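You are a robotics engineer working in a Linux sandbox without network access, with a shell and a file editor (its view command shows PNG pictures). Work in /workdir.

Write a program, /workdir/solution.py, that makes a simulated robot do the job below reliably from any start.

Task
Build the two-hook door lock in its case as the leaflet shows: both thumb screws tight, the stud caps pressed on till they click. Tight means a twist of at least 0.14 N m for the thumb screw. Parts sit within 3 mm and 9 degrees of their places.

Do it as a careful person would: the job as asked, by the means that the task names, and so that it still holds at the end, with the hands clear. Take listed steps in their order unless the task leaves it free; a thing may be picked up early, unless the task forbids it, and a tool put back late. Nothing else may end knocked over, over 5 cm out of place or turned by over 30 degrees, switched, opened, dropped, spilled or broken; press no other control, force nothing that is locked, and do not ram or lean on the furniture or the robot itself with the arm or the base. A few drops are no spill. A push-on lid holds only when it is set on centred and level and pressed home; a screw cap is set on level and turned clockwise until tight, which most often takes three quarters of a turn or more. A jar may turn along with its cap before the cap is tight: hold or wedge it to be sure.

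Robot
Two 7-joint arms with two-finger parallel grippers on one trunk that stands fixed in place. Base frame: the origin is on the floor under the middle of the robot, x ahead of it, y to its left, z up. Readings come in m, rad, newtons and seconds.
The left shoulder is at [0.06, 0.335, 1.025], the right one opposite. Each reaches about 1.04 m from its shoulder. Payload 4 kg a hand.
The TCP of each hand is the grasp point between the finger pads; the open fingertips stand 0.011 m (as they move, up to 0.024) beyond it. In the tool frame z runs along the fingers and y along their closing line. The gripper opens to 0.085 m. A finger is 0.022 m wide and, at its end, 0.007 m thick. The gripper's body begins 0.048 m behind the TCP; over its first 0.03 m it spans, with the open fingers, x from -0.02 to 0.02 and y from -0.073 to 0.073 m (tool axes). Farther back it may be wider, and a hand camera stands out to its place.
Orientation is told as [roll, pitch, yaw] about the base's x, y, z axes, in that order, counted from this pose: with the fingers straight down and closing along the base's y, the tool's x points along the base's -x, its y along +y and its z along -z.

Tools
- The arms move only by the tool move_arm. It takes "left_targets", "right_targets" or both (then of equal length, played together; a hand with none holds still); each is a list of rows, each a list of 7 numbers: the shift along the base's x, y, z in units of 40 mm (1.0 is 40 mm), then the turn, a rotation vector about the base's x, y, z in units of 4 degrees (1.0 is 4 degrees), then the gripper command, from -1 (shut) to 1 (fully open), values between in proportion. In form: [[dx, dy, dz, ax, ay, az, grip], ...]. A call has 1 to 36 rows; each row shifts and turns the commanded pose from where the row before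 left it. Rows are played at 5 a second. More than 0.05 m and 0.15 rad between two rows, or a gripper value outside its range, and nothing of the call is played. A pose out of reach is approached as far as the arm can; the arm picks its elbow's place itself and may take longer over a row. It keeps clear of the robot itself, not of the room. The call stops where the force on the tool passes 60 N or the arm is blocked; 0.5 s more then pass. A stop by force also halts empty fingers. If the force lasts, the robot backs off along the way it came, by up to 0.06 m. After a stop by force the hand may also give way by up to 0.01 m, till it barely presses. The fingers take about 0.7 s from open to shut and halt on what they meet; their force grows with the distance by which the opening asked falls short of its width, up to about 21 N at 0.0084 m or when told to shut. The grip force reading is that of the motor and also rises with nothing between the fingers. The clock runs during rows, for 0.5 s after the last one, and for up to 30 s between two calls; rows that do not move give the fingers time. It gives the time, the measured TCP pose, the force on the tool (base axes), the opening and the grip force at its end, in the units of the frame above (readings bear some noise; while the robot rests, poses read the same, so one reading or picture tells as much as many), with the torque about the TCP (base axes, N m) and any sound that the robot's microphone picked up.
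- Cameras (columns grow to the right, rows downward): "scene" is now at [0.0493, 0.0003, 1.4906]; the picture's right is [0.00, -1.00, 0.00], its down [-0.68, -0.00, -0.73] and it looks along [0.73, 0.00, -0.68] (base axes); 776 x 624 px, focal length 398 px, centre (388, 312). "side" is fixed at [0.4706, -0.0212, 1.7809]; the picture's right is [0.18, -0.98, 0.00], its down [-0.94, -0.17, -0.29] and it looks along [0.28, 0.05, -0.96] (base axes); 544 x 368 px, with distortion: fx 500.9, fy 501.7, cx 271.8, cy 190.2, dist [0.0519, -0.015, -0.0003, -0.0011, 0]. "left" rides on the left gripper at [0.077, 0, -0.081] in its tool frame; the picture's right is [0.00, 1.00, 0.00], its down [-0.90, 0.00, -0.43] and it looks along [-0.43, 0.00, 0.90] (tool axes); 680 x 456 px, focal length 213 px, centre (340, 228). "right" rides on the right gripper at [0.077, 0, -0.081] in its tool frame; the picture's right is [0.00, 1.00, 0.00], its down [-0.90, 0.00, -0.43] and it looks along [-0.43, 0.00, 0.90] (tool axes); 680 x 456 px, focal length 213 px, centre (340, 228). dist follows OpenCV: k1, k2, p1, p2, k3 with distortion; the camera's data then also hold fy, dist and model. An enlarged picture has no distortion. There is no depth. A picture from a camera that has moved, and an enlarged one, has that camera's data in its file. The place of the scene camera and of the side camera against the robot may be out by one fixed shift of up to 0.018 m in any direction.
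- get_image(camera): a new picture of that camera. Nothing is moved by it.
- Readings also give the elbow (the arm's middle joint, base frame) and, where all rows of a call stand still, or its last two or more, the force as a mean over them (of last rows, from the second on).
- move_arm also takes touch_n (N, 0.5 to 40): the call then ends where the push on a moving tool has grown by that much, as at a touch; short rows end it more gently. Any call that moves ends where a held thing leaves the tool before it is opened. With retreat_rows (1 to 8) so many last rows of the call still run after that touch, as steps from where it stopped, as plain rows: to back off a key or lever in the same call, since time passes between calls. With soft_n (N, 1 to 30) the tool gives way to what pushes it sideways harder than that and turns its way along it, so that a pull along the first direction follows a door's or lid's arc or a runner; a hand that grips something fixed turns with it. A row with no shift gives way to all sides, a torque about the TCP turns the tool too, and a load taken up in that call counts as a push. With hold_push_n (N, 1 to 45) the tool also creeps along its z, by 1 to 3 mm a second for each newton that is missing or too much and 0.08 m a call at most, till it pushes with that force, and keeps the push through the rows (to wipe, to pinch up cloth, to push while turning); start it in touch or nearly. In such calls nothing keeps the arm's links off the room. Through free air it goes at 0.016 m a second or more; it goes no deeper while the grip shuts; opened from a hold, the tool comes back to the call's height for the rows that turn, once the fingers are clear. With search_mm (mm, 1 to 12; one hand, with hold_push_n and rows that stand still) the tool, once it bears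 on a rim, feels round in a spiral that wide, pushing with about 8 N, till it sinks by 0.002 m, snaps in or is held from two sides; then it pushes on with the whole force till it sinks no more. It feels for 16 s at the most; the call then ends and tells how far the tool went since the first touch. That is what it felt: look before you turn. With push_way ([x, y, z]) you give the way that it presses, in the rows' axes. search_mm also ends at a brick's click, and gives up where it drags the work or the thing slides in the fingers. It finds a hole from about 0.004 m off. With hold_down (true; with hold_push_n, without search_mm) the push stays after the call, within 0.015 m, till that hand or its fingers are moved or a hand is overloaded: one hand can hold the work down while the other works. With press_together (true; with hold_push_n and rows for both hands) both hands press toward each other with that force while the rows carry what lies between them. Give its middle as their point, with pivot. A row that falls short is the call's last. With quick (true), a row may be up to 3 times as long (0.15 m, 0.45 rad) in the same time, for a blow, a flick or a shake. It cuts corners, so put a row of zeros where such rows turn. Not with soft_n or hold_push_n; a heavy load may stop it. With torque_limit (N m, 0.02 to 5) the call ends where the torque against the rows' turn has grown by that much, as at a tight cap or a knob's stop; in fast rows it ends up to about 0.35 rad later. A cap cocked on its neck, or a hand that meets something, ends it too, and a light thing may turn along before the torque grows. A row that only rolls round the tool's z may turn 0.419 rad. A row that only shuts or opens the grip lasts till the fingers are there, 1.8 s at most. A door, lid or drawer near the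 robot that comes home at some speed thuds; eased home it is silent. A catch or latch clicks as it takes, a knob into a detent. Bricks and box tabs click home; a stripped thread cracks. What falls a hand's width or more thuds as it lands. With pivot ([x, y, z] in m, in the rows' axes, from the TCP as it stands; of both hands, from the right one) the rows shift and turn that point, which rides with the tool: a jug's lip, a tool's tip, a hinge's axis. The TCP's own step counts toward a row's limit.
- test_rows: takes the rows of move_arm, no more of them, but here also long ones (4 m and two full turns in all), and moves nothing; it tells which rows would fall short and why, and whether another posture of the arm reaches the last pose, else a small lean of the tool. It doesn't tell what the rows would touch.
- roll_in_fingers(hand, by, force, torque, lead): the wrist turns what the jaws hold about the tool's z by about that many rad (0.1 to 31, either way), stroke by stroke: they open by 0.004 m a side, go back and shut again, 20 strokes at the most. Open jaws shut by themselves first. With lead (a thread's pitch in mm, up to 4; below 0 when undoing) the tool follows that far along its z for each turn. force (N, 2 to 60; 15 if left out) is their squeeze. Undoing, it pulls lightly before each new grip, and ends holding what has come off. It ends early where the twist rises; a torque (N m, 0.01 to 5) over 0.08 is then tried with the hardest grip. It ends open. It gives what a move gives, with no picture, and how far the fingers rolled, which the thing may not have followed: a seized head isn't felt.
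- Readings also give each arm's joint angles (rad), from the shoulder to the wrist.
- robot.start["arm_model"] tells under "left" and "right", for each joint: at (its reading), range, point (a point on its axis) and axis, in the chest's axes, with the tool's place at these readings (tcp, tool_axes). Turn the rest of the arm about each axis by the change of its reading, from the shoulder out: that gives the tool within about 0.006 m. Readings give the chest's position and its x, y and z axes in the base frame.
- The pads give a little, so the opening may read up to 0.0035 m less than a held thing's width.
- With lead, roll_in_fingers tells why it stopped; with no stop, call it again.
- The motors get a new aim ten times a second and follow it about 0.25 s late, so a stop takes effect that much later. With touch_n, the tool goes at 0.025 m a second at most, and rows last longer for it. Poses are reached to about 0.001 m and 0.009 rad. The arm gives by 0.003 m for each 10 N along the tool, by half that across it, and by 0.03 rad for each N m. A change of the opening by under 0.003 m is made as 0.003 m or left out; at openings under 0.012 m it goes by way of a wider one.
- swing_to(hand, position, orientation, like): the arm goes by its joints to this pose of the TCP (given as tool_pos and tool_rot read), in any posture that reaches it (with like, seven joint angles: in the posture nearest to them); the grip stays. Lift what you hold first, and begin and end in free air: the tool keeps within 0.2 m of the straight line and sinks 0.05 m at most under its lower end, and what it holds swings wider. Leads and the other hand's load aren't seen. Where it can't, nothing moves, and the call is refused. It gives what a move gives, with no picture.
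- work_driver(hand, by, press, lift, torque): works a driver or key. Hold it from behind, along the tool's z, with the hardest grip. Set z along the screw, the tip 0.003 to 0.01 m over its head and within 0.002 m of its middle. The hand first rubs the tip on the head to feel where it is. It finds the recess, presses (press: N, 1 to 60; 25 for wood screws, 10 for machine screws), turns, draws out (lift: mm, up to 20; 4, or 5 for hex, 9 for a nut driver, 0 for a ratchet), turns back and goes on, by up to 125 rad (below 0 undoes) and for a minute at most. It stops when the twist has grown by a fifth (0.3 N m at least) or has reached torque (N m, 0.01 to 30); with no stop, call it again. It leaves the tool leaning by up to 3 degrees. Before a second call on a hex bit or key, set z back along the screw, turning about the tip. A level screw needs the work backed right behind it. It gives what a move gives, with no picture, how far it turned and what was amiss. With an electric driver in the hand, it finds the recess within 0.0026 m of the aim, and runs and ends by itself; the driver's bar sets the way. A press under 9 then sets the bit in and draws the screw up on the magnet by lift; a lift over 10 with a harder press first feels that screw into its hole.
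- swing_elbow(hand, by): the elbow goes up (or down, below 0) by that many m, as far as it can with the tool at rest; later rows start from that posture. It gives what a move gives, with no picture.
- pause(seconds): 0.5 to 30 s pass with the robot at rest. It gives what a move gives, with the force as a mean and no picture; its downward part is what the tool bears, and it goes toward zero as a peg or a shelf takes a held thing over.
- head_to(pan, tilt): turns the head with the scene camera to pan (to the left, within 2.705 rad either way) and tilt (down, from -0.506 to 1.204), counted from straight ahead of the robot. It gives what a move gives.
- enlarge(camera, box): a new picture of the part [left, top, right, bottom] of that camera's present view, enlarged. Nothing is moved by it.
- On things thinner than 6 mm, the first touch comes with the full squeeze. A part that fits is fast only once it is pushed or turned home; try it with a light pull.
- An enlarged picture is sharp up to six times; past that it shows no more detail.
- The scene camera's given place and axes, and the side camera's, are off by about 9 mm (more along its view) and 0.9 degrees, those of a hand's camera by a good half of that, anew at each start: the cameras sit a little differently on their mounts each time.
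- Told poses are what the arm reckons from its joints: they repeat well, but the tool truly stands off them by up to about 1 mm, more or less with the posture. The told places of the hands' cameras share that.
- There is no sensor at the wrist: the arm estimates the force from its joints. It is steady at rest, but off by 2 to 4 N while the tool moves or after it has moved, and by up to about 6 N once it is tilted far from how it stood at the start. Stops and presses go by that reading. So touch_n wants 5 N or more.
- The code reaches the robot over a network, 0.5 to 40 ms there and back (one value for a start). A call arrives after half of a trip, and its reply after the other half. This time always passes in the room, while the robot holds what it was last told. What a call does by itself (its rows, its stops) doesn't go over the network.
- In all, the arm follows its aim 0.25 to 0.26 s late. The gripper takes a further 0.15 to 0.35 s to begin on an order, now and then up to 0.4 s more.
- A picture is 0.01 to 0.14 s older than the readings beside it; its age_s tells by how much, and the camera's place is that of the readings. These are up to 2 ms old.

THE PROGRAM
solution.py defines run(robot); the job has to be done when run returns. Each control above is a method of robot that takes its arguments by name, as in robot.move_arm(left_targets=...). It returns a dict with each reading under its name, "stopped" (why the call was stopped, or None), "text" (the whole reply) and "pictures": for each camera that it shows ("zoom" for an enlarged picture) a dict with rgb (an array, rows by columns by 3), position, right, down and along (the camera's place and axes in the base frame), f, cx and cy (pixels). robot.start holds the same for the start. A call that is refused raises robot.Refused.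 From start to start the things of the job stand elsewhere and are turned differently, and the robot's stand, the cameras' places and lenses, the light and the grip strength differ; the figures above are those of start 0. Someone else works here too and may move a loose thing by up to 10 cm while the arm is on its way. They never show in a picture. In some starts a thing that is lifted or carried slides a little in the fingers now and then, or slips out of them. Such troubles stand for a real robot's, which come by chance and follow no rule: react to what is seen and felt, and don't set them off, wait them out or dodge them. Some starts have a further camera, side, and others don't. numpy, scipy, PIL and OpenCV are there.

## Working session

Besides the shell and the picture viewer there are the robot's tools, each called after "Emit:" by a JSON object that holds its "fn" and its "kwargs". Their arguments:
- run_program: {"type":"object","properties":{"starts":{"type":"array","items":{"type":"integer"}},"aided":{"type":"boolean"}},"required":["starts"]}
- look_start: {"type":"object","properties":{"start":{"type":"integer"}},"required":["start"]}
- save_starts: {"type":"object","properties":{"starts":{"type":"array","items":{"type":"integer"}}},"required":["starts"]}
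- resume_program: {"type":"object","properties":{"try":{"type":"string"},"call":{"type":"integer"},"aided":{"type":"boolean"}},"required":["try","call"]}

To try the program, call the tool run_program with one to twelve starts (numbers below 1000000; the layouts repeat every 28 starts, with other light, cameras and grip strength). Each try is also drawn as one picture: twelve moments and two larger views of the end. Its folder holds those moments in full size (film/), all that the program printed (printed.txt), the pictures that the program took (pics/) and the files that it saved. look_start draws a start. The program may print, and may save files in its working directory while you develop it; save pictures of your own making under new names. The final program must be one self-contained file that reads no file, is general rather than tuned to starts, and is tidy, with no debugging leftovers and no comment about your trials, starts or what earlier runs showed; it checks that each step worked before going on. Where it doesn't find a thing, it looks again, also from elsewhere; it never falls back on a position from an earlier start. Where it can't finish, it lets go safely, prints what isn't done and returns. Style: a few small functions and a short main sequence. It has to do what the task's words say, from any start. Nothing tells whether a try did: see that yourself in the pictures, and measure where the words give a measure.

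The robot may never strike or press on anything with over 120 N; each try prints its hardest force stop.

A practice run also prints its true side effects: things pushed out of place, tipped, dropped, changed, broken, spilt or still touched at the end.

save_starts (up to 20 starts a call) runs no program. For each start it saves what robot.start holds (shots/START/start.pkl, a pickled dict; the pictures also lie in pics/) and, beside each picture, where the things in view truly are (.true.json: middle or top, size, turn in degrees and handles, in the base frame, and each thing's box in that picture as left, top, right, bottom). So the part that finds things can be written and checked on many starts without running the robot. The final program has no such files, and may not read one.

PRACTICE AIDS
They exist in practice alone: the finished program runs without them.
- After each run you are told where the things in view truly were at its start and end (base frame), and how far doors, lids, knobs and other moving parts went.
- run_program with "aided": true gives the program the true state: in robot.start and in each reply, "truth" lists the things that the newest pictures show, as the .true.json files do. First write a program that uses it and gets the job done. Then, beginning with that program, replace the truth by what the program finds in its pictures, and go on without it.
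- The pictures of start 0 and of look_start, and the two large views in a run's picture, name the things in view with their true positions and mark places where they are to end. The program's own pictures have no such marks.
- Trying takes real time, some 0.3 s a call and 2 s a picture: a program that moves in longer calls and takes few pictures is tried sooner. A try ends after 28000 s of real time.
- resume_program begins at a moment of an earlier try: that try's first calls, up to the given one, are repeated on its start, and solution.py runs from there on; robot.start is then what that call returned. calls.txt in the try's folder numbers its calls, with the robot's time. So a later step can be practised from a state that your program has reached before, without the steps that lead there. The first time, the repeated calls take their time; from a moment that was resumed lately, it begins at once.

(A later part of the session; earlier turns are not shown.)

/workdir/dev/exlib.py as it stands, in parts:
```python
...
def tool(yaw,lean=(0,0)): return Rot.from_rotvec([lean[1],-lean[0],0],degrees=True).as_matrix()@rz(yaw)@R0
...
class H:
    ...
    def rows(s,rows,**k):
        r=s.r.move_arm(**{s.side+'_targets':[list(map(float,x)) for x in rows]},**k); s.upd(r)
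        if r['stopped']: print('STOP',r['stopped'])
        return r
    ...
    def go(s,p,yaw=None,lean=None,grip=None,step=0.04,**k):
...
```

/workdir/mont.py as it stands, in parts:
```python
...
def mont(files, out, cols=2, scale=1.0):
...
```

```bash
cd /workdir && cat dev/exlib.py dev/ex2.py dev/he.py dev/rig.py dev/rigfit.py mont.py; cat start0/pics/000_scene.json; ls start0/pics runs/004_start0 | head -40
```

```text
import numpy as np, time, pickle, os, sys
from scipy.spatial.transform import Rotation as Rot
R0=np.diag([-1.,1,-1])
CAM=np.array([.077,0,-.081])
def rz(a): return Rot.from_euler('z',a,degrees=True).as_matrix()
def tool(yaw,lean=(0,0)): return Rot.from_rotvec([lean[1],-lean[0],0],degrees=True).as_matrix()@rz(yaw)@R0
def dirv(a): return np.array([np.cos(np.radians(a)),np.sin(np.radians(a))])
LOG=[]
class H:
    def __init__(s,robot,side):
        s.r=robot; s.side=side; s.grip=1.0; s.upd(robot.start); s.yaw=0; s.lean=np.zeros(2)
        s.sgn=1 if side=='left' else -1; s.sh=np.array([.06,.335*s.sgn,1.025])
    def upd(s,r):
        s.last=r
        s.p=np.array(r[s.side+'_tool_pos']); s.R=Rot.from_euler('xyz',r[s.side+'_tool_rot']).as_matrix()@R0
        s.q=np.array(r[s.side+'_joint angles']); s.f=np.array(r[s.side+'_force']); s.open=r[s.side+'_opening']
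    def rows(s,rows,**k):
        r=s.r.move_arm(**{s.side+'_targets':[list(map(float,x)) for x in rows]},**k); s.upd(r)
        if r['stopped']: print('STOP',r['stopped'])
        return r
    def az(s,p): return np.degrees(np.arctan2(p[1]-s.sh[1],p[0]-s.sh[0]))
    def reach(s,p,R): return np.linalg.norm(p-R[:,2]*.3095-s.sh)
    def go(s,p,yaw=None,lean=None,grip=None,step=0.04,**k):
        yaw=s.yaw if yaw is None else yaw; lean=s.lean if lean is None else np.array(lean,float)
        if grip is not None: s.grip=grip
        p=np.array(p,float)
        n=int(max(1,np.ceil(np.linalg.norm(p-s.p)/step),np.ceil(np.hypot(yaw-s.yaw,np.linalg.norm(lean-s.lean))/7.5)))
        rows=[];Rp=s.R
        for i in range(1,n+1):
            R=tool(s.yaw+(yaw-s.yaw)*i/n,s.lean+(lean-s.lean)*i/n)
            rows.append([*((p-s.p)/n/0.04),*(Rot.from_matrix(R@Rp.T).as_rotvec(degrees=True)/4),s.grip]); Rp=R
        for i in range(0,n,36): r=s.rows(rows[i:i+36],**k)
        s.yaw,s.lean=yaw,lean
        print(s.side,'go',p.round(3),round(yaw),lean.round(),'err mm',((s.p-p)*1e3).round(1),'deg',Rot.from_matrix(s.R@tool(yaw,lean).T).as_rotvec(degrees=True).round(2),'q',s.q,'t',r['time_s'])
        return r
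    def campos(s,c,yaw,lean=(0,0)):
        return s.go(np.array(c)-tool(yaw,lean)@CAM,yaw,lean)
    def cam(s):
        c=s.p+s.R@CAM; a=np.radians(25.5)
        return c,np.array([s.R@[0,1,0],s.R@[-np.cos(a),0,-np.sin(a)],s.R@[-np.sin(a),0,np.cos(a)]])
    def shot(s,tag,P=None,zoom=1,box=None):
        if box is not None: pic=s.r.enlarge(camera=s.side,box=box)['pictures']['zoom']
        elif P is None: pic=s.r.get_image(camera=s.side)['pictures'][s.side]
        else:
            c,M=s.cam(); v=M@(np.array(P)-c); u=213.1*v[:2]/v[2]+[340,228]
            h=np.array([340,228])/zoom; u=np.clip(u,h,np.array([680,456])-h)
            pic=s.r.enlarge(camera=s.side,box=[int(round(x)) for x in (*(u-h),*(u+h))])['pictures']['zoom']
        LOG.append(dict(tag=tag,side=s.side,p=s.p.copy(),R=s.R.copy(),q=s.q.copy(),open=s.open,pic=pic))
        return pic
def dump(): pickle.dump(LOG,open('log.pkl','wb'))
def fingers(h):
    for g in (1,0,-1,1):
        h.grip=g; h.rows([[0,0,0,0,0,0,g]]); h.rows([[0,0,0,0,0,0,g]]*2)
        print('open',h.open,h.last[h.side+'_grasp_force'])
        h.shot('fing_full')
        if g==1: h.shot('fing',box=[175,260,311,351]); h.shot('fing',box=[370,260,506,351]); h.shot('fing',box=[170,228,510,456])
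        else: h.shot('fing',box=[255,265,425,379])
def views(h,name,P,size,flip):
    P=np.array(P); az=h.az(P)
    V=[(60,.11),(180,0.),(180,.10),(300,.11)]
    for psi,off in (V[::-1] if flip else V):
        yaw=az+h.sgn*psi
        c=P+[*(-off*dirv(yaw)),.175 if off==0 else .15]
        if c[0]>.88: continue
        for l in range(0,45,3):
            lean=l*dirv(az); R=tool(yaw,lean); p=c-R@CAM
            if h.reach(p,R)<.715: break
        else: continue
        p[2]=max(p[2],.815)
        h.go(p,yaw,lean)
        h.shot('full')
        d=np.linalg.norm(c-P)
        if size<.1: h.shot(name,P,min(6,456/(213*(size+.025)/d)))
        else:
            h.shot(name,P,min(6,600/(213*(size+.025)/d)))
            for k in ((-1,0,1) if off==0 else (-1,1)): h.shot(name,P+[0,k*size*.36,0],4.5)
def run(robot):
    L,R=H(robot,'left'),H(robot,'right')
    R.go([.45,-.45,1.0],-90)
    L.go([.6,.3,.88],90)
    fingers(L)
    left=[('hub',(.541,.234,.748),.035),('hook',(.619,.213,.748),.07),('guide',(.683,.174,.748),.02),('bar',(.743,.239,.753),.14),('cover',(.825,.248,.755),.22),('hook',(.707,.395,.748),.07),('detent',(.564,.411,.747),.02),('plunger',(.586,.359,.745),.042),('guide',(.598,.067,.748),.02)]
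    for i,(n,P,s) in enumerate(left): views(L,n,P,s,i%2)
    L.go([.5,.3,.95],180,(0,0)); L.go([.45,.45,1.0])
    R.go([.62,-.42,.88],-90)
    fingers(R)
    right=[('cyl',(.604,-.307,.751),.022),('lever',(.705,-.384,.748),.04),('cap',(.775,-.385,.745),.03),('spindle',(.835,-.305,.765),.05),('back',(.767,-.224,.744),.152),('handle',(.679,-.191,.761),.142),('screw',(.68,-.105,.75),.03),('case',(.752,.008,.75),.22),('face',(.612,-.102,.749),.25),('screw',(.545,-.05,.75),.03)]
    for i,(n,P,s) in enumerate(right): views(R,n,P,s,i%2)
    # the gripper from outside
    R.go([.5,-.1,1.0],-180,(0,0))
    robot.head_to(pan=-0.1,tilt=0.75)
    for y in (-180,-90):
        R.go([.5,-.1,1.1],y)
        LOG.append(dict(tag='grip',p=R.p.copy(),R=R.R.copy(),pic=robot.enlarge(camera='scene',box=[270,130,570,370])['pictures']['zoom']))
    dump()
import sys; sys.path.insert(0,'/workdir/dev')
for f in ('00_head','10_geometry','20_parts','30_vision'): exec(open(f'/workdir/src/{f}.py').read())
from rect import LOG,camof,mont,nominal,HE
import pickle
GS=Shape(Solid(rectangle(-12.5,12.5,-1,14),-45,1.5),Solid(rectangle(-22,22,-6,40),-75,-36))
GR=[(GS,pose((0,0,11),y)@pose((0,42.6,0))) for y in (0,180)]
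def at(x,y,yaw,dx=0,dy=0,z=0): return pose((x,y,740+z),yaw)@pose((dx,dy,0))
def idx(tag,lo=0,hi=999): return [i for i,l in enumerate(LOG) if l['tag']==tag and lo<=i<=hi]
OBJ=[('case',at(751.4,8,-93.7),idx('case')),('hook',at(619,213,-76,-5,12),idx('hook',0,30)),('hook',at(707,395,4,-5,12),idx('hook',60)),('hub',at(541,233.5,137,0,-5.5),idx('hub')),
('plunger',at(586,359,170),idx('plunger')),('guide',at(683,173.5,-177),idx('guide',0,40)),('guide',at(598,67,54),idx('guide',80)),('detent',at(564,411,-107),idx('detent')),('bar',at(743,239,-90.4,z=10),idx('bar')),
('cover',at(825,248,90.3,z=10),idx('cover')),('backplate',at(767,-224,-104),idx('back',0,148)),('handle',at(679,-190.5,105),idx('handle')),('faceplate',at(611.5,-101.5,-92,0,5),idx('face')),('lever',at(705,-383.5,175,-10.5,0),idx('lever')),
('cylinder',at(604,-307,0),idx('cyl')),('spindle',at(835,-304.5,-90,z=4),idx('spindle'))]
def view(i,x):
    l=LOG[i]; c,R=nominal(l); Tt=pose(l['p']*1e3,rot=l['R'])
    return View(l['pic'],pose(c,rot=R)@pose(x[:3],rot=turn(x[3:])),[(s,Tt@T) for s,T in GR])
def draw(v,items,im=None,r=14):
    im=v.rgb[:,:,::-1].astype(np.uint8).copy() if im is None else im
    for shape,T in items:
        c=contour(shape,T,v,spacing=5,most=900)
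        for u,o in zip(v.project(c.points),c.outline): cv2.circle(im,tuple(np.round(u*16).astype(int)),r,(255,0,255) if o else (255,200,0),-1,cv2.LINE_AA,4)
    return im
def calib(side):
    objs=[o for o in OBJ if LOG[o[2][0]]['side']==side]; he=HE[side].copy()
    V=[(k,i) for k,o in enumerate(objs) for i in o[2]]
    G=sorted({(k,tuple(LOG[i]['p'])) for k,i in V}); gi=[G.index((k,tuple(LOG[i]['p']))) for k,i in V]
    D=np.zeros((len(G),6)); O=np.zeros((len(objs),6)); ng,no=len(G)*6,len(objs)*6; zt=0
    for it,sig in enumerate([1.5,1.5,1,1,.7,.7,.5,.35,.25,.2,.15,.15]):
        A=np.zeros((ng+no+7,)*2); b=np.zeros(len(A))
        for (k,i),g in zip(V,gi):
            v=view(i,he); T=nudge(objs[k][1],O[k]+D[g]+[0,0,zt,0,0,0]); c=contour(SHAPES[objs[k][0]],T,v)
            if len(c.points)<5: continue
            s=max(sig*v.scale(T[:3,3]),.8)
            w,S=c.edges(int(3*s)+1); W=S*np.exp(-w**2/2/s/s); tot=W.sum(1); r=(W*w).sum(1)/(tot+1e-9); wt=tot/(tot+.15)*np.where(c.outline,1,.5)
            J=np.zeros((len(r),len(A))); j=c.pose_slopes(T); J[:,g*6:g*6+6]=j; J[:,ng+k*6:ng+k*6+6]=j; J[:,-1]=j[:,2]
            jc=-c.pose_slopes(v.camera); R=v.camera[:3,:3]; J[:,-7:-1]=np.c_[jc[:,:3]@R,jc[:,3:]@R]
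            q=wt/(s*s*4); A+=J.T@(J*q[:,None]); b+=J.T@(q*r)
        cur=np.r_[D.ravel(),O.ravel(),he,zt]
        pr=1/np.r_[np.tile([.4,.4,.4,.05,.05,.05],len(G)),np.tile([5,5,.2,.02,.02,3],len(objs)),[10,10,10,2,2,2],5]**2
        x=cur+np.linalg.solve(A+np.diag(pr),b-pr*cur); D=x[:ng].reshape(-1,6); O=x[ng:ng+no].reshape(-1,6); he=x[-7:-1]; zt=x[-1]
    print(side,'he',he.round(2),'zt',zt.round(2),'sd',np.sqrt(np.diag(inv(A+np.diag(pr))))[-7:].round(2),'D',np.sqrt((D**2).mean(0)).round(2))
    for k,o in enumerate(objs): print(o[0],O[k].round(2),D[[g for g in range(len(G)) if G[g][0]==k],:3].round(1).tolist())
    return he
if __name__=='__main__':
    he={s:calib(s) for s in ('left','right')}; pickle.dump(he,open('/workdir/dev/he1.pkl','wb'))
    for i in (0,1,4,6,8,98,102,104,106):
        l=LOG[i]; c,R=nominal(l); print(i,(l['R'].T@(c-l['p']*1e3)).round(2),turn_vector(l['R'].T@R@np.array([[0,-.90259,-.43051],[1,0,0],[0,-.43051,.90259]]).T).round(3))
from he import *
he=pickle.load(open('/workdir/dev/he1.pkl','rb'))
N=np.array([[0,-.90259,-.43051],[1,0,0],[0,-.43051,.90259]])
MOUNT=pose((77,0,-81),rot=N)
def tview(i,x): return View(LOG[i]['pic'],MOUNT@pose(x[:3],rot=turn(x[3:])))
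def onplane(v,X,ext,ppm=12):
    y=np.arange(ext[0],ext[1],1/ppm); z=np.arange(ext[3],ext[2],-1/ppm); Y,Z=np.meshgrid(y,z)
    im=v.colours(v.project(np.stack([0*Y+X,Y,Z],-1)),.3)[...,::-1]; im=(255*(im/255)**.6).astype(np.uint8); o=im.copy()
    for g in range(-100,100,5):
        k=int(round((g-ext[0])*ppm)); cv2.line(o,(k,0),(k,9999),(0,0,255)); cv2.putText(o,str(g),(k+1,11),0,.4,(0,0,255))
        k=int(round((ext[3]-g)*ppm)); cv2.line(o,(0,k),(9999,k),(0,0,255)); cv2.putText(o,str(g),(0,k-1),0,.4,(0,0,255))
    return cv2.addWeighted(im,.6,o,.4,0)
from rig import *
PAR={}
def P(n,v): return PAR.setdefault(n,float(v))
def rigsolids():
    r=P('r',5); tip=11; x=11
    o=[(x,P('z0',-26.5))]+[(x-r+r*np.cos(a),tip-r+r*np.sin(a)) for a in np.radians([0,22.5,45,67.5,90])]
    o=mirrored(o); S=[]
    for s in (-1,1):
        S+=[Solid(o,*sorted((s*P('y0',42.6),s*P('y1',44.1))),along='y'),Solid(o,*sorted((s*P('y1',44.1),s*P('y2',49.1))),along='y')]
    palm=mirrored([(P('pw',14.2),-55),(P('pw',14.2),P('pz',-51.3)),(P('nw',7.4),P('pz',-51.3)),(0,P('nz',-53.1))])[:,::-1]
    return S+[Solid(palm,P('px',15)-3,P('px',15),along='x')]
LINK=Shape(block(-15,15,-47,-62,-50,-29),block(-15,15,47,62,-50,-29),block(-15,15,-36,-62,-60,-38),block(-15,15,36,62,-60,-38),block(-20,20,-25,25,-75,-55))
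def fit(groups,free=True,quiet=False):
    rigsolids(); names=list(PAR) if free else []; p0=np.array([PAR[n] for n in names]); H=np.array([g[0] for g in groups]); H0=H.copy(); n6=6*len(H)
    for it,sig in enumerate([8,6,4,3,2,2,1.5,1,1,1,1]):
        sh=Shape(*rigsolids()); dS=[]
        for n in names: PAR[n]+=.01; dS.append(Shape(*rigsolids())); PAR[n]-=.01
        A=np.zeros((n6+len(names),)*2); b=np.zeros(len(A)); st=[]
        for g,(_,ids) in enumerate(groups):
            for i in ids:
                v=tview(i,H[g]); c=contour(sh,np.eye(4),v,[(LINK,np.eye(4))]); s=sig
                w,S=c.edges(int(3*s)+1); W=S*np.exp(-w**2/2/s/s); tot=W.sum(1); r=(W*w).sum(1)/(tot+1e-9); wt=tot/(tot+.15)
                J=np.zeros((len(r),len(A))); jc=-c.pose_slopes(v.camera); R=v.camera[:3,:3]; J[:,g*6:g*6+6]=np.c_[jc[:,:3]@R,jc[:,3:]@R]
                a,d=sh.edges[:,0],sh.edges[:,1]-sh.edges[:,0]; t=np.clip(((c.points[:,None]-a)*d).sum(2)/(d*d).sum(1),0,1); e=norm(a+t[...,None]*d-c.points[:,None],axis=2).argmin(1); t=t[np.arange(len(e)),e][:,None]
                for k,o in enumerate(dS): J[:,n6+k]=(((o.edges[e,0]*(1-t)+o.edges[e,1]*t)-c.points)/.01*-jc[:,:3]).sum(1)
                q=wt/(s*s*4); A+=J.T@(J*q[:,None]); b+=J.T@(q*r); st.append((round(float(np.mean(wt>.5)),2),round(float(np.sqrt(np.average(r*r,weights=wt))),2)))
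        cur=np.r_[(H-H0).ravel(),np.array([PAR[n] for n in names])-p0]; pr=1/np.r_[np.tile([.3,1,1.5,.04,.06,.08] if free else [9,9,9,2,2,2],len(H)),[3 if n[0] in 'pn' else .5 for n in names]]**2
        x=cur+np.linalg.solve(A+np.diag(pr),b-pr*cur); H=H0+x[:n6].reshape(-1,6)
        for n,val in zip(names,p0+x[n6:]): PAR[n]=val
    print(H.round(2),(H-H0).round(2),st,np.sqrt(np.diag(inv(A+np.diag(pr)))).round(2),{k:round(v,2) for k,v in PAR.items()},sep='\n'); return H
if __name__=='__main__':
    G=[(he['left'],[1,2,3]),(he['left'],[9,10,11]),(he['right'],[99,100,101]),(he['right'],[107,108,109])]
    H=fit(G); H=fit([(h,g[1]) for h,g in zip(H,G)],False); print((H-[g[0] for g in G]).round(2))
    sh=Shape(*rigsolids())
    mont([draw(tview(i,H[g]),[(sh,np.eye(4))]) for g,i in ((0,1),(0,3),(2,100),(2,101))],'/workdir/tmp/a.png',2,1)
import sys, cv2, numpy as np
def mont(files, out, cols=2, scale=1.0):
    ims=[cv2.imread(f) if isinstance(f,str) else f for f in files]
    ims=[cv2.resize(i,None,fx=scale,fy=scale,interpolation=cv2.INTER_AREA if scale<1 else cv2.INTER_CUBIC) for i in ims]
    h=max(i.shape[0] for i in ims); w=max(i.shape[1] for i in ims)
    rows=(len(ims)+cols-1)//cols
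    M=np.zeros((rows*h,cols*w,3),np.uint8)
    for k,i in enumerate(ims):
        M[(k//cols)*h:(k//cols)*h+i.shape[0],(k%cols)*w:(k%cols)*w+i.shape[1]]=i
    cv2.imwrite(out,M)
if __name__=='__main__':
    mont(sys.argv[4:],sys.argv[1],int(sys.argv[2]),float(sys.argv[3]))
{"position": [0.0493, 0.0003, 1.4906], "right": [0.0029, -1.0, 0.0], "down": [-0.6826, -0.0019, -0.7308], "along": [0.7308, 0.0021, -0.6826], "f": 397.9, "cx": 388.0, "cy": 312.0, "age_s": 0.045}runs/004_start0:
calls.txt
film
film.png
log.pkl
pics
printed.txt
solution.py

start0/pics:
000_left.json
000_left.png
000_right.json
000_right.png
000_scene.json
000_scene.png
000_side.json
000_side.png
```

View /workdir/start0/pics/000_scene.png

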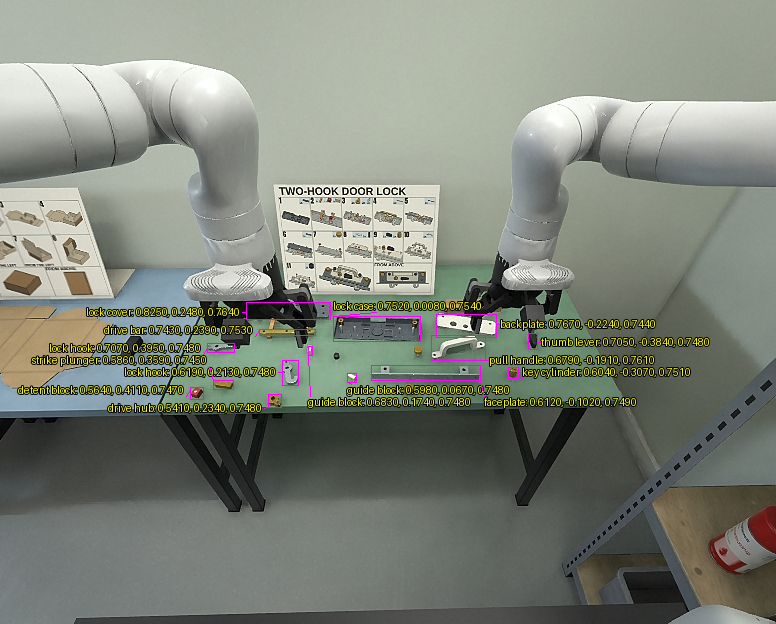

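```bash
cd /workdir && ls shots/1/pics && cat shots/1/pics/*scene*.true.json | head -c 5000; ls tmp pics
```

```text
000_left.json
000_left.png
000_left.true.json
000_right.json
000_right.png
000_right.true.json
000_scene.json
000_scene.png
000_scene.true.json
000_side.json
000_side.png
000_side.true.json
{"time_s": 0.0, "things": [{"name": "lock case", "centre": [0.689, -0.089, 0.754], "size": [0.22, 0.062, 0.029], "yaw": -86.0, "tilt": 0, "foot_top_z": [0.74, 0.769], "box": [377, 302, 459, 329]}, {"name": "lock hook", "centre": [0.532, 0.236, 0.748], "size": [0.032, 0.07, 0.017], "yaw": 54.0, "tilt": 0, "foot_top_z": [0.74, 0.757], "box": [280, 353, 302, 377]}, {"name": "guide block", "centre": [0.808, 0.047, 0.748], "size": [0.018, 0.008, 0.016], "yaw": 85.0, "tilt": 0, "foot_top_z": [0.74, 0.756], "box": [367, 283, 373, 289]}, {"name": "lock hook", "centre": [0.645, 0.084, 0.748], "size": [0.032, 0.07, 0.017], "yaw": 36.0, "tilt": 0, "foot_top_z": [0.74, 0.757], "box": [344, 320, 366, 338]}, {"name": "guide block", "centre": [0.6, 0.009, 0.748], "size": [0.018, 0.008, 0.016], "yaw": -9.0, "tilt": 0, "foot_top_z": [0.74, 0.756], "box": [380, 337, 384, 346]}, {"name": "drive hub", "centre": [0.721, 0.093, 0.748], "size": [0.024, 0.035, 0.017], "yaw": -179.0, "tilt": 0, "foot_top_z": [0.74, 0.757], "box": [347, 304, 359, 313]}, {"name": "strike plunger", "centre": [0.673, 0.375, 0.745], "size": [0.012, 0.042, 0.011], "yaw": 137.0, "tilt": 0, "foot_top_z": [0.74, 0.751], "box": [243, 315, 255, 327]}, {"name": "detent block", "centre": [0.646, 0.204, 0.747], "size": [0.016, 0.018, 0.014], "yaw": 115.0, "tilt": 0, "foot_top_z": [0.74, 0.754], "box": [306, 323, 314, 333]}, {"name": "drive bar", "centre": [0.707, 0.23, 0.753], "size": [0.14, 0.013, 0.006], "yaw": -88.0, "tilt":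 0, "foot_top_z": [0.75, 0.756], "box": [278, 307, 329, 313]}, {"name": "faceplate", "centre": [0.524, -0.097, 0.749], "size": [0.25, 0.03, 0.018], "yaw": -99.0, "tilt": 0, "foot_top_z": [0.74, 0.758], "box": [374, 355, 477, 380]}, {"name": "lock cover", "centre": [0.784, 0.232, 0.764], "size": [0.22, 0.058, 0.028], "yaw": -88.0, "tilt": 0, "foot_top_z": [0.75, 0.778], "box": [267, 282, 344, 299]}, {"name": "square spindle", "centre": [0.785, -0.355, 0.765], "size": [0.008, 0.008, 0.043], "yaw": -90.0, "tilt": 0, "foot_top_z": [0.744, 0.787], "box": [504, 281, 510, 290]}, {"name": "backplate", "centre": [0.754, -0.459, 0.744], "size": [0.152, 0.048, 0.009], "yaw": -1.0, "tilt": 0, "foot_top_z": [0.74, 0.749], "box": [536, 285, 559, 321]}, {"name": "key cylinder", "centre": [0.779, -0.034, 0.751], "size": [0.017, 0.017, 0.022], "yaw": 39.0, "tilt": 0, "foot_top_z": [0.74, 0.762], "box": [394, 288, 400, 296]}, {"name": "thumb lever", "centre": [0.552, -0.352, 0.748], "size": [0.04, 0.019, 0.016], "yaw": 51.0, "tilt": 0, "foot_top_z": [0.74, 0.756], "box": [517, 350, 534, 364]}, {"name": "pull handle", "centre": [0.644, -0.321, 0.761], "size": [0.142, 0.018, 0.042], "yaw": -84.0, "tilt": 0, "foot_top_z": [0.74, 0.782], "box": [479, 318, 530, 335]}]}pics:

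tmp:
a.png
b.png
c.png
m_back.pkl
m_bar.pkl
m_cap.pkl
m_case.pkl
m_cover.pkl
m_cyl.pkl
m_detent.pkl
m_face.pkl
m_guide.pkl
m_handle.pkl
m_hook.pkl
m_hub.pkl
m_lever.pkl
m_plunger.pkl
m_screw.pkl
m_spindle.pkl
```

```bash
cd /workdir && ls runs/002_start0/pics runs/003_start0/pics | head -120; cat runs/004_start0/printed.txt | head -30
```

```text
runs/002_start0/pics:
000_left.json
000_left.png
000_right.json
000_right.png
000_scene.json
000_scene.png
000_side.json
000_side.png
001_zoom.json
001_zoom.png
002_zoom.json
002_zoom.png
003_zoom.json
003_zoom.png
004_zoom.json
004_zoom.png
005_zoom.json
005_zoom.png
006_zoom.json
006_zoom.png
007_zoom.json
007_zoom.png
008_zoom.json
008_zoom.png
009_zoom.json
009_zoom.png

runs/003_start0/pics:
000_left.json
000_left.png
000_right.json
000_right.png
000_scene.json
000_scene.png
000_side.json
000_side.png
008_zoom.json
008_zoom.png
012_right.json
012_right.png
013_zoom.json
013_zoom.png
016_right.json
016_right.png
017_zoom.json
017_zoom.png
019_right.json
019_right.png
020_zoom.json
020_zoom.png
023_right.json
023_right.png
024_zoom.json
024_zoom.png
026_right.json
026_right.png
027_zoom.json
027_zoom.png
029_zoom.json
029_zoom.png
030_zoom.json
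030_zoom.png
031_zoom.json
031_zoom.png
032_zoom.json
032_zoom.png
033_zoom.json
033_zoom.png
right go [ 0.45 -0.45  1.  ] -90 [0. 0.] err mm [0.  0.5 0.1] deg [ 0.11 -0.   -0.01] q [-0.719  0.337 -0.562  1.663  0.187  1.199  1.684] t 3.0
left go [0.6  0.3  0.88] 90 [0. 0.] err mm [ 0.9  0.  -0.3] deg [-0.06  0.11  0.07] q [-0.066  0.712 -0.209  1.395  0.155  1.052  1.398] t 5.9
open 0.0852 0.0
open 0.0424 0.1
open 0.0 13.0
open 0.0852 0.1
left go [0.519 0.209 0.817] 48 [ 0. -0.] err mm [ 0.2 -0.2 -0.1] deg [ 0.2  -0.03  0.16] q [ 0.014  0.707 -0.379  1.712  0.351  0.791  1.74 ] t 16.9
left go [0.466 0.25  0.842] 168 [ 0. -0.] err mm [0.6 0.1 0.9] deg [-0.19 -0.37  0.25] q [ 0.325  0.517  0.188  1.922 -0.147  0.71   0.154] t 20.6
left go [0.564 0.229 0.817] 168 [ 0. -0.] err mm [ 0.4 -0.8 -0.8] deg [ 0.39  0.44 -0.44] q [ 0.307  0.738  0.178  1.571 -0.152  0.853  0.14 ] t 21.8
left go [0.531 0.265 0.817] 288 [ 0. -0.] err mm [-0.9  0.3  1. ] deg [ 0.07 -0.22  0.35] q [ 0.597  0.756  0.737  1.749 -0.634  0.887 -1.475] t 25.6
left go [0.609 0.244 0.817] 288 [ 0. -0.] err mm [ 0.6 -0.   0.5] deg [ 0.37  0.54 -0.28] q [ 0.536  0.902  0.719  1.41  -0.623  1.072 -1.576] t 26.7
left go [0.641 0.208 0.817] 168 [ 0. -0.] err mm [ 0.2 -0.7  1.1] deg [-0.19  0.45  0.13] q [ 0.304  0.892  0.206  1.227 -0.19   1.047  0.136] t 30.5
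left go [0.544 0.229 0.842] 168 [ 0. -0.] err mm [-0.6 -0.9 -0. ] deg [-0.34 -0.22  0.02] q [ 0.347  0.658  0.229  1.644 -0.19   0.857  0.175] t 31.6
left go [0.597 0.189 0.817] 48 [ 0. -0.] err mm [-0.1  0.8 -1.2] deg [ 0.06 -0.44 -0.08] q [ 0.079  0.834 -0.319  1.412  0.298  0.935  1.834] t 35.4
left go [0.66  0.15  0.817] 46 [ 0. -0.] err mm [-0.8 -0.3  0.8] deg [-0.12  0.44 -0.13] q [ 0.147  0.991 -0.33   1.054  0.297  1.145  1.89 ] t 36.4
left go [0.608 0.193 0.842] 166 [ 0. -0.] err mm [-0.4 -0.1 -0.6] deg [0.14 0.08 0.3 ] q [ 0.344  0.794  0.187  1.349 -0.155  1.012  0.119] t 40.1
left go [0.705 0.168 0.817] 166 [ 0. -0.] err mm [ 0.1  0.7 -0.1] deg [0.27 0.35 0.07] q [ 0.307  1.072  0.182  0.827 -0.164  1.26   0.084] t 41.3
left go [0.674 0.206 0.817] 286 [ 0. -0.] err mm [-0.4 -0.1 -0.7] deg [ 0.03 -0.11  0.12] q [ 0.466  1.012  0.623  1.091 -0.56   1.194 -1.717] t 45.1
left go [0.731 0.27  0.822] 292 [ 0. -0.] err mm [-0.1  0.   1.4] deg [ 0.31 -0.   -0.47] q [ 0.291  1.124  0.634  0.792 -0.572  1.354 -1.792] t 46.5
left go [0.77  0.235 0.818] 172 [ 3. -0.] err mm [-0.5  0.7 -0.2] deg [ 0.25  0.16 -0.1 ] q [ 0.195  1.192  0.271  0.559 -0.255  1.361  0.089] t 50.5
left go [0.667 0.25  0.847] 172 [ 0. -0.] err mm [-0.3 -0.5 -0.2] deg [-0.33 -0.3   0.12] q [ 0.264  0.894  0.291  1.134 -0.255  1.141  0.168] t 52.5
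left go [0.723 0.213 0.822] 52 [ 0. -0.] err mm [ 0.  -0.9  1. ] deg [ 0.14 -0.11 -0.09] q [ 0.126  1.089 -0.152  0.773  0.143  1.283  1.997] t 57.1
left go [0.821 0.22  0.834] 54 [12. -1.] err mm [-0.6  0.3  0.5] deg [ 0.01 -0.07  0.02] q [ 0.115  1.208 -0.147  0.492  0.154  1.237  2.019] t 58.4
left go [0.748 0.257 0.849] 174 [ 0. -0.] err mm [ 1.2  0.2 -0.2] deg [ 0.16 -0.13  0.21] q [ 0.138  1.134  0.134  0.576 -0.12   1.433  0.044] t 62.4
left go [0.828 0.276 0.834] 294 [12. -1.] err mm [0.7 1.1 0.1] deg [-0.18 -0.14  0.23] q [ 0.145  1.21   0.396  0.501 -0.408  1.258 -1.936] t 66.5
left go [0.688 0.422 0.817] 305 [0. 0.] err mm [ 0.2 -0.8 -0.8] deg [ 0.3   0.07 -0.42] q [ 0.051  1.007  0.464  1.038 -0.415  1.182 -1.803] t 69.0
left go [0.73  0.397 0.817] 185 [0. 0.] err mm [ 0.4  1.7 -0.5] deg [ 0.3  -0.14  0.18] q [-0.091  1.089  0.037  0.784 -0.028  1.267  0.021] t 73.7
left go [0.63  0.388 0.842] 185 [0. 0.] err mm [-0.2 -0.4  1. ] deg [-0.24  0.15  0.12] q [-0.093  0.81   0.023  1.304 -0.023  1.033  0.024] t 75.1
left go [0.693 0.365 0.817] 65 [0. 0.] err mm [-0.3  0.5 -0.3] deg [-0.08  0.1  -0.27] q [-0.244  1.031 -0.459  1.014  0.422  1.182  1.833] t 78.8
left go [0.552 0.38  0.816] 69 [0. 0.] err mm [-0.3 -0.1  0.5] deg [ 0.33 -0.25  0.01] q [-0.384  0.754 -0.457  1.646  0.426  0.838  1.689] t 80.2
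```

```bash
cd /workdir && python -c "
from mont import mont
import glob
f=sorted(glob.glob('runs/003_start0/pics/*_zoom.png'))
print(len(f))
mont(f[:16],'tmp/a.png',4,.6)
import pickle
L=pickle.load(open('runs/004_start0/log.pkl','rb'))
print([(i,l['tag']) for i,l in enumerate(L)])
"
```

```text
11
[(0, 'fing_full'), (1, 'fing'), (2, 'fing'), (3, 'fing'), (4, 'fing_full'), (5, 'fing'), (6, 'fing_full'), (7, 'fing'), (8, 'fing_full'), (9, 'fing'), (10, 'fing'), (11, 'fing'), (12, 'full'), (13, 'hub'), (14, 'full'), (15, 'hub'), (16, 'full'), (17, 'hub'), (18, 'full'), (19, 'hub'), (20, 'full'), (21, 'hook'), (22, 'full'), (23, 'hook'), (24, 'full'), (25, 'hook'), (26, 'full'), (27, 'hook'), (28, 'full'), (29, 'guide'), (30, 'full'), (31, 'guide'), (32, 'full'), (33, 'guide'), (34, 'full'), (35, 'guide'), (36, 'full'), (37, 'bar'), (38, 'bar'), (39, 'bar'), (40, 'full'), (41, 'bar'), (42, 'bar'), (43, 'bar'), (44, 'full'), (45, 'bar'), (46, 'bar'), (47, 'bar'), (48, 'bar'), (49, 'full'), (50, 'bar'), (51, 'bar'), (52, 'bar'), (53, 'full'), (54, 'cover'), (55, 'cover'), (56, 'cover'), (57, 'full'), (58, 'cover'), (59, 'cover'), (60, 'cover'), (61, 'cover'), (62, 'full'), (63, 'cover'), (64, 'cover'), (65, 'cover'), (66, 'full'), (67, 'hook'), (68, 'full'), (69, 'hook'), (70, 'full'), (71, 'hook'), (72, 'full'), (73, 'hook'), (74, 'full'), (75, 'detent'), (76, 'full'), (77, 'detent'), (78, 'full'), (79, 'detent'), (80, 'full'), (81, 'detent'), (82, 'full'), (83, 'plunger'), (84, 'full'), (85, 'plunger'), (86, 'full'), (87, 'plunger'), (88, 'full'), (89, 'plunger'), (90, 'full'), (91, 'guide'), (92, 'full'), (93, 'guide'), (94, 'full'), (95, 'guide'), (96, 'full'), (97, 'guide'), (98, 'fing_full'), (99, 'fing'), (100, 'fing'), (101, 'fing'), (102, 'fing_full'), (103, 'fing'),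 (104, 'fing_full'), (105, 'fing'), (106, 'fing_full'), (107, 'fing'), (108, 'fing'), (109, 'fing'), (110, 'full'), (111, 'cyl'), (112, 'full'), (113, 'cyl'), (114, 'full'), (115, 'cyl'), (116, 'full'), (117, 'cyl'), (118, 'full'), (119, 'lever'), (120, 'full'), (121, 'lever'), (122, 'full'), (123, 'lever'), (124, 'full'), (125, 'lever'), (126, 'full'), (127, 'cap'), (128, 'full'), (129, 'cap'), (130, 'full'), (131, 'cap'), (132, 'full'), (133, 'cap'), (134, 'full'), (135, 'spindle'), (136, 'full'), (137, 'spindle'), (138, 'full'), (139, 'spindle'), (140, 'full'), (141, 'back'), (142, 'back'), (143, 'back'), (144, 'full'), (145, 'back'), (146, 'back'), (147, 'back'), (148, 'back'), (149, 'full'), (150, 'back'), (151, 'back'), (152, 'back'), (153, 'full'), (154, 'back'), (155, 'back'), (156, 'back'), (157, 'full'), (158, 'handle'), (159, 'handle'), (160, 'handle'), (161, 'full'), (162, 'handle'), (163, 'handle'), (164, 'handle'), (165, 'full'), (166, 'handle'), (167, 'handle'), (168, 'handle'), (169, 'handle'), (170, 'full'), (171, 'handle'), (172, 'handle'), (173, 'handle'), (174, 'full'), (175, 'screw'), (176, 'full'), (177, 'screw'), (178, 'full'), (179, 'screw'), (180, 'full'), (181, 'screw'), (182, 'full'), (183, 'case'), (184, 'case'), (185, 'case'), (186, 'full'), (187, 'case'), (188, 'case'), (189, 'case'), (190, 'full'), (191, 'case'), (192, 'case'), (193, 'case'), (194, 'case'), (195, 'full'), (196, 'case'), (197, 'case'), (198, 'case'), (199, 'full'), (200, 'face'), (201, 'face'), (202, 'face'), (203, 'full'), (204, 'face'), (205, 'face'), (206, 'face'), (207, 'face'), (208, 'full'), (209, 'face'), (210, 'face'), (211, 'face'), (212, 'full'), (213, 'face'), (214, 'face'), (215, 'face'), (216, 'full'), (217, 'screw'), (218, 'full'), (219, 'screw'), (220, 'full'),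 (221, 'screw'), (222, 'full'), (223, 'screw'), (224, 'grip'), (225, 'grip')]
```

View /workdir/tmp/a.png

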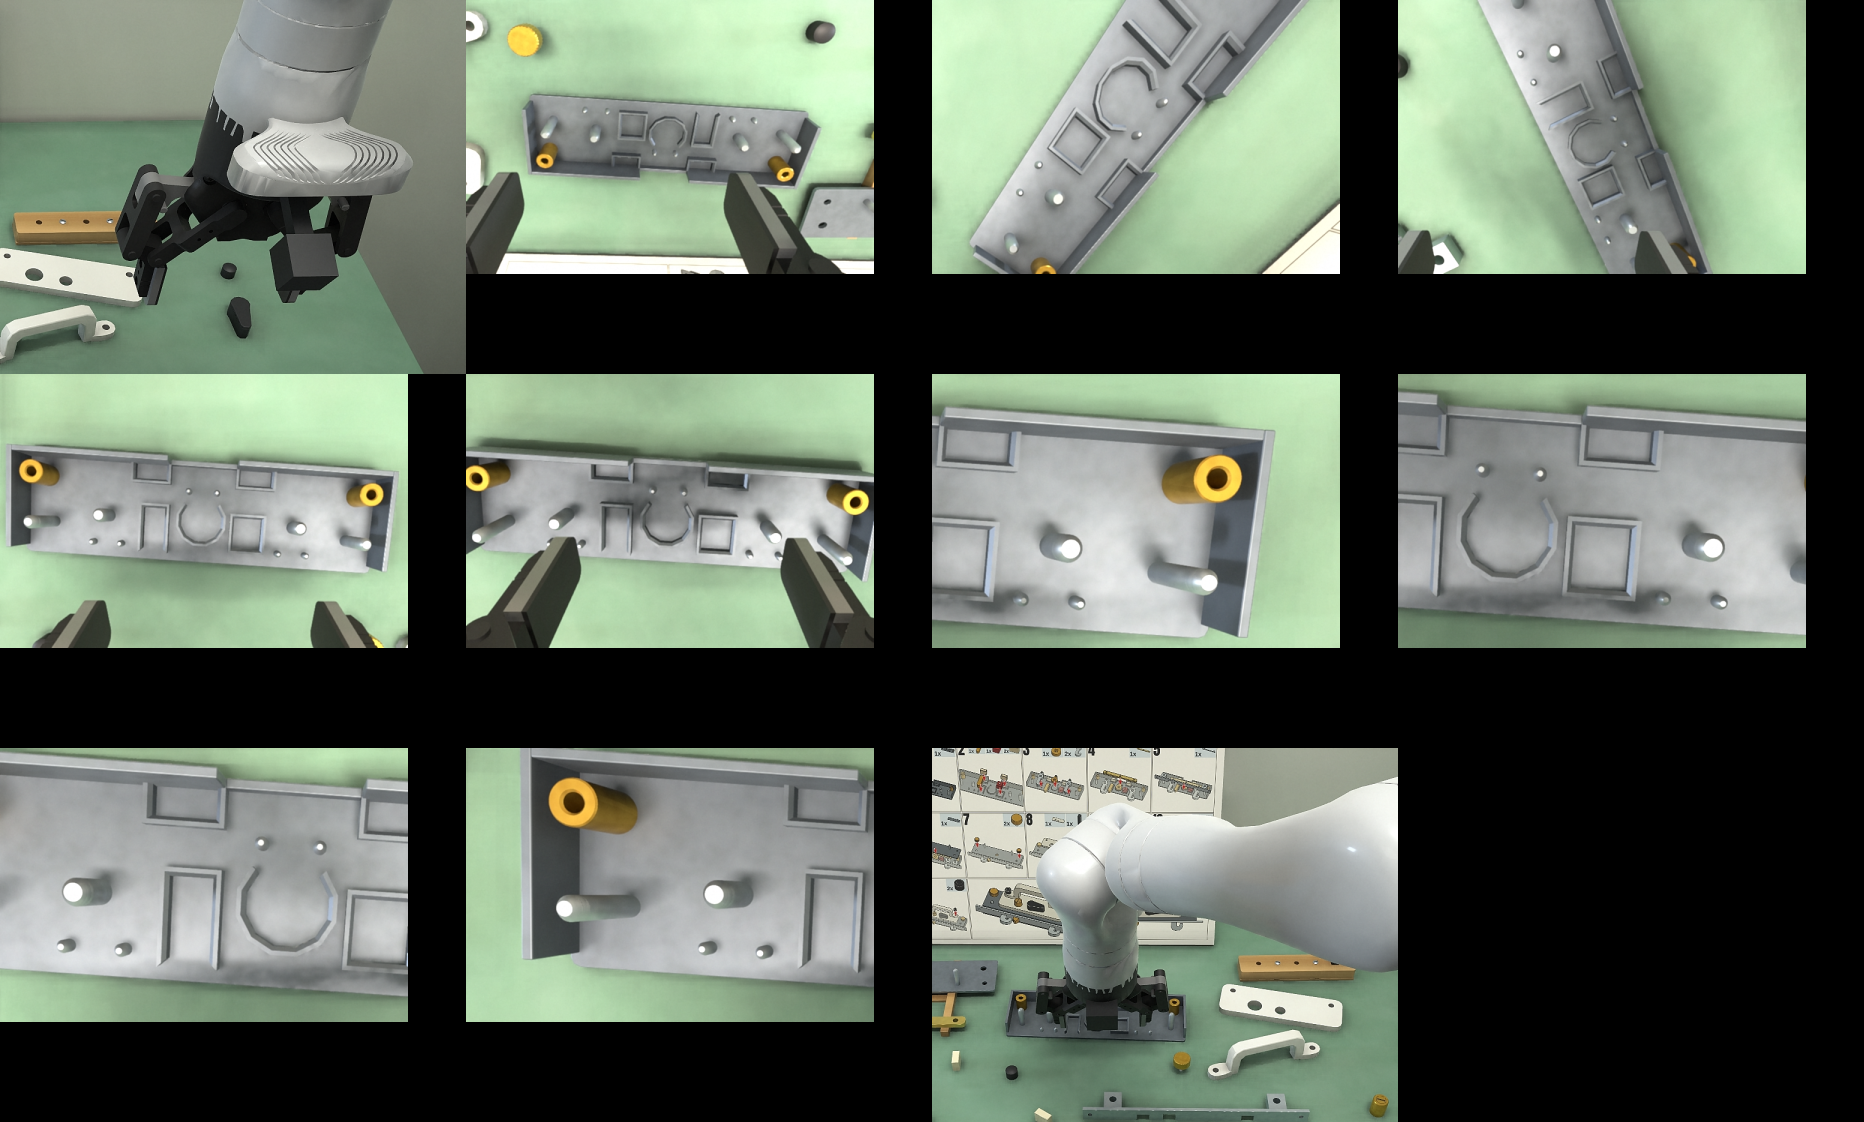

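```bash
cd /workdir && python -c "
from mont import mont
import glob
f=sorted(glob.glob('runs/002_start0/pics/*_zoom.png'))
mont(f[:4],'tmp/a.png',2,1)
"
```

```text
(no output)
```

View /workdir/tmp/a.png

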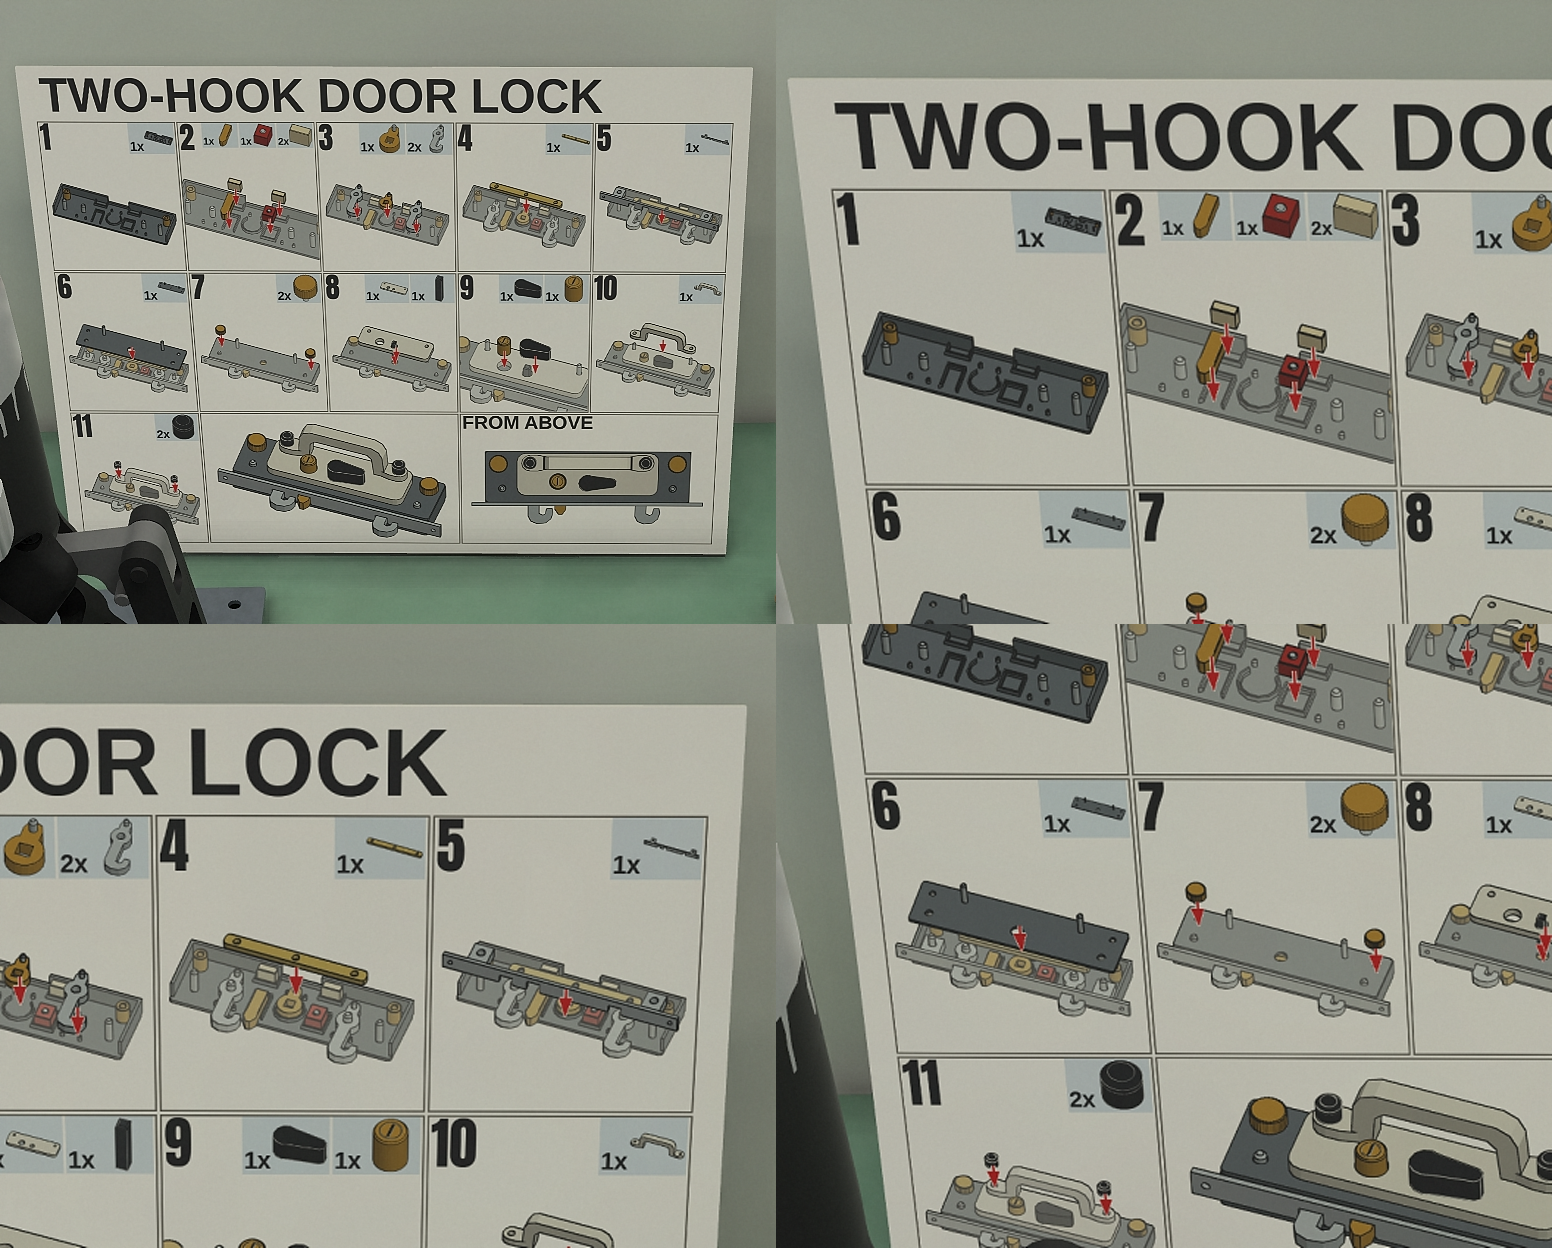

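```bash
cd /workdir && cat > dev/ex3.py <<'EOF'
def run(robot):
    t0=time.time(); print('wall',time.strftime('%H:%M:%S'))
    R=H(robot,'right')
    R.go([.6,-.1,.88],-90)
    Z=[0,0,0,0,0,0,1]
    def show(tag,p0,R0_): print(tag,((R.p-p0)*1e3).round(1),Rot.from_matrix(R.R@R0_.T).as_rotvec(degrees=True).round(2),R.f)
    p0=np.array([.6,-.1,.88]); Rt=tool(-90)
    for k in range(3): R.rows([Z]); show('still',p0,Rt)
    for d in (.2,.2,.2,.5,.5,-.5,-.5,-.5,1,-1,-1,2):
        R.rows([[d/40,0,0,0,0,0,1],Z]); show(f'dx {d}',p0,Rt)
    for d in (.3,.3,-.3,-.3,-.3,1):
        R.rows([[0,d/40,0,0,0,0,1],Z]); show(f'dy {d}',p0,Rt)
    rng=np.random.default_rng(1)
    for k in range(4):
        p=np.array([.6,-.05,.84])+rng.uniform(-1,1,3)*[.04,.08,0]; yaw=-90+rng.uniform(-50,50)
        R.go(p,yaw); Rt=tool(yaw)
        for j in range(3):
            R.rows([[*((p-R.p)/.04),*(Rot.from_matrix(Rt@R.R.T).as_rotvec(degrees=True)/4),1],Z]); show('  corr',p,Rt)
        if k%2: R.rows([[0,0,-.25,0,0,0,1]]*2,touch_n=8)
        else: R.rows([[0,0,-.25,0,0,0,1]]*2)
        show('  down',p,Rt); R.rows([Z]); show('  still',p,Rt)
    print(R.last['text'])
    print('real',time.time()-t0,'robot',R.last['time_s'],time.strftime('%H:%M:%S'))
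EOF
cat dev/exlib.py dev/ex3.py > solution.py
```

```text
(no output)
```

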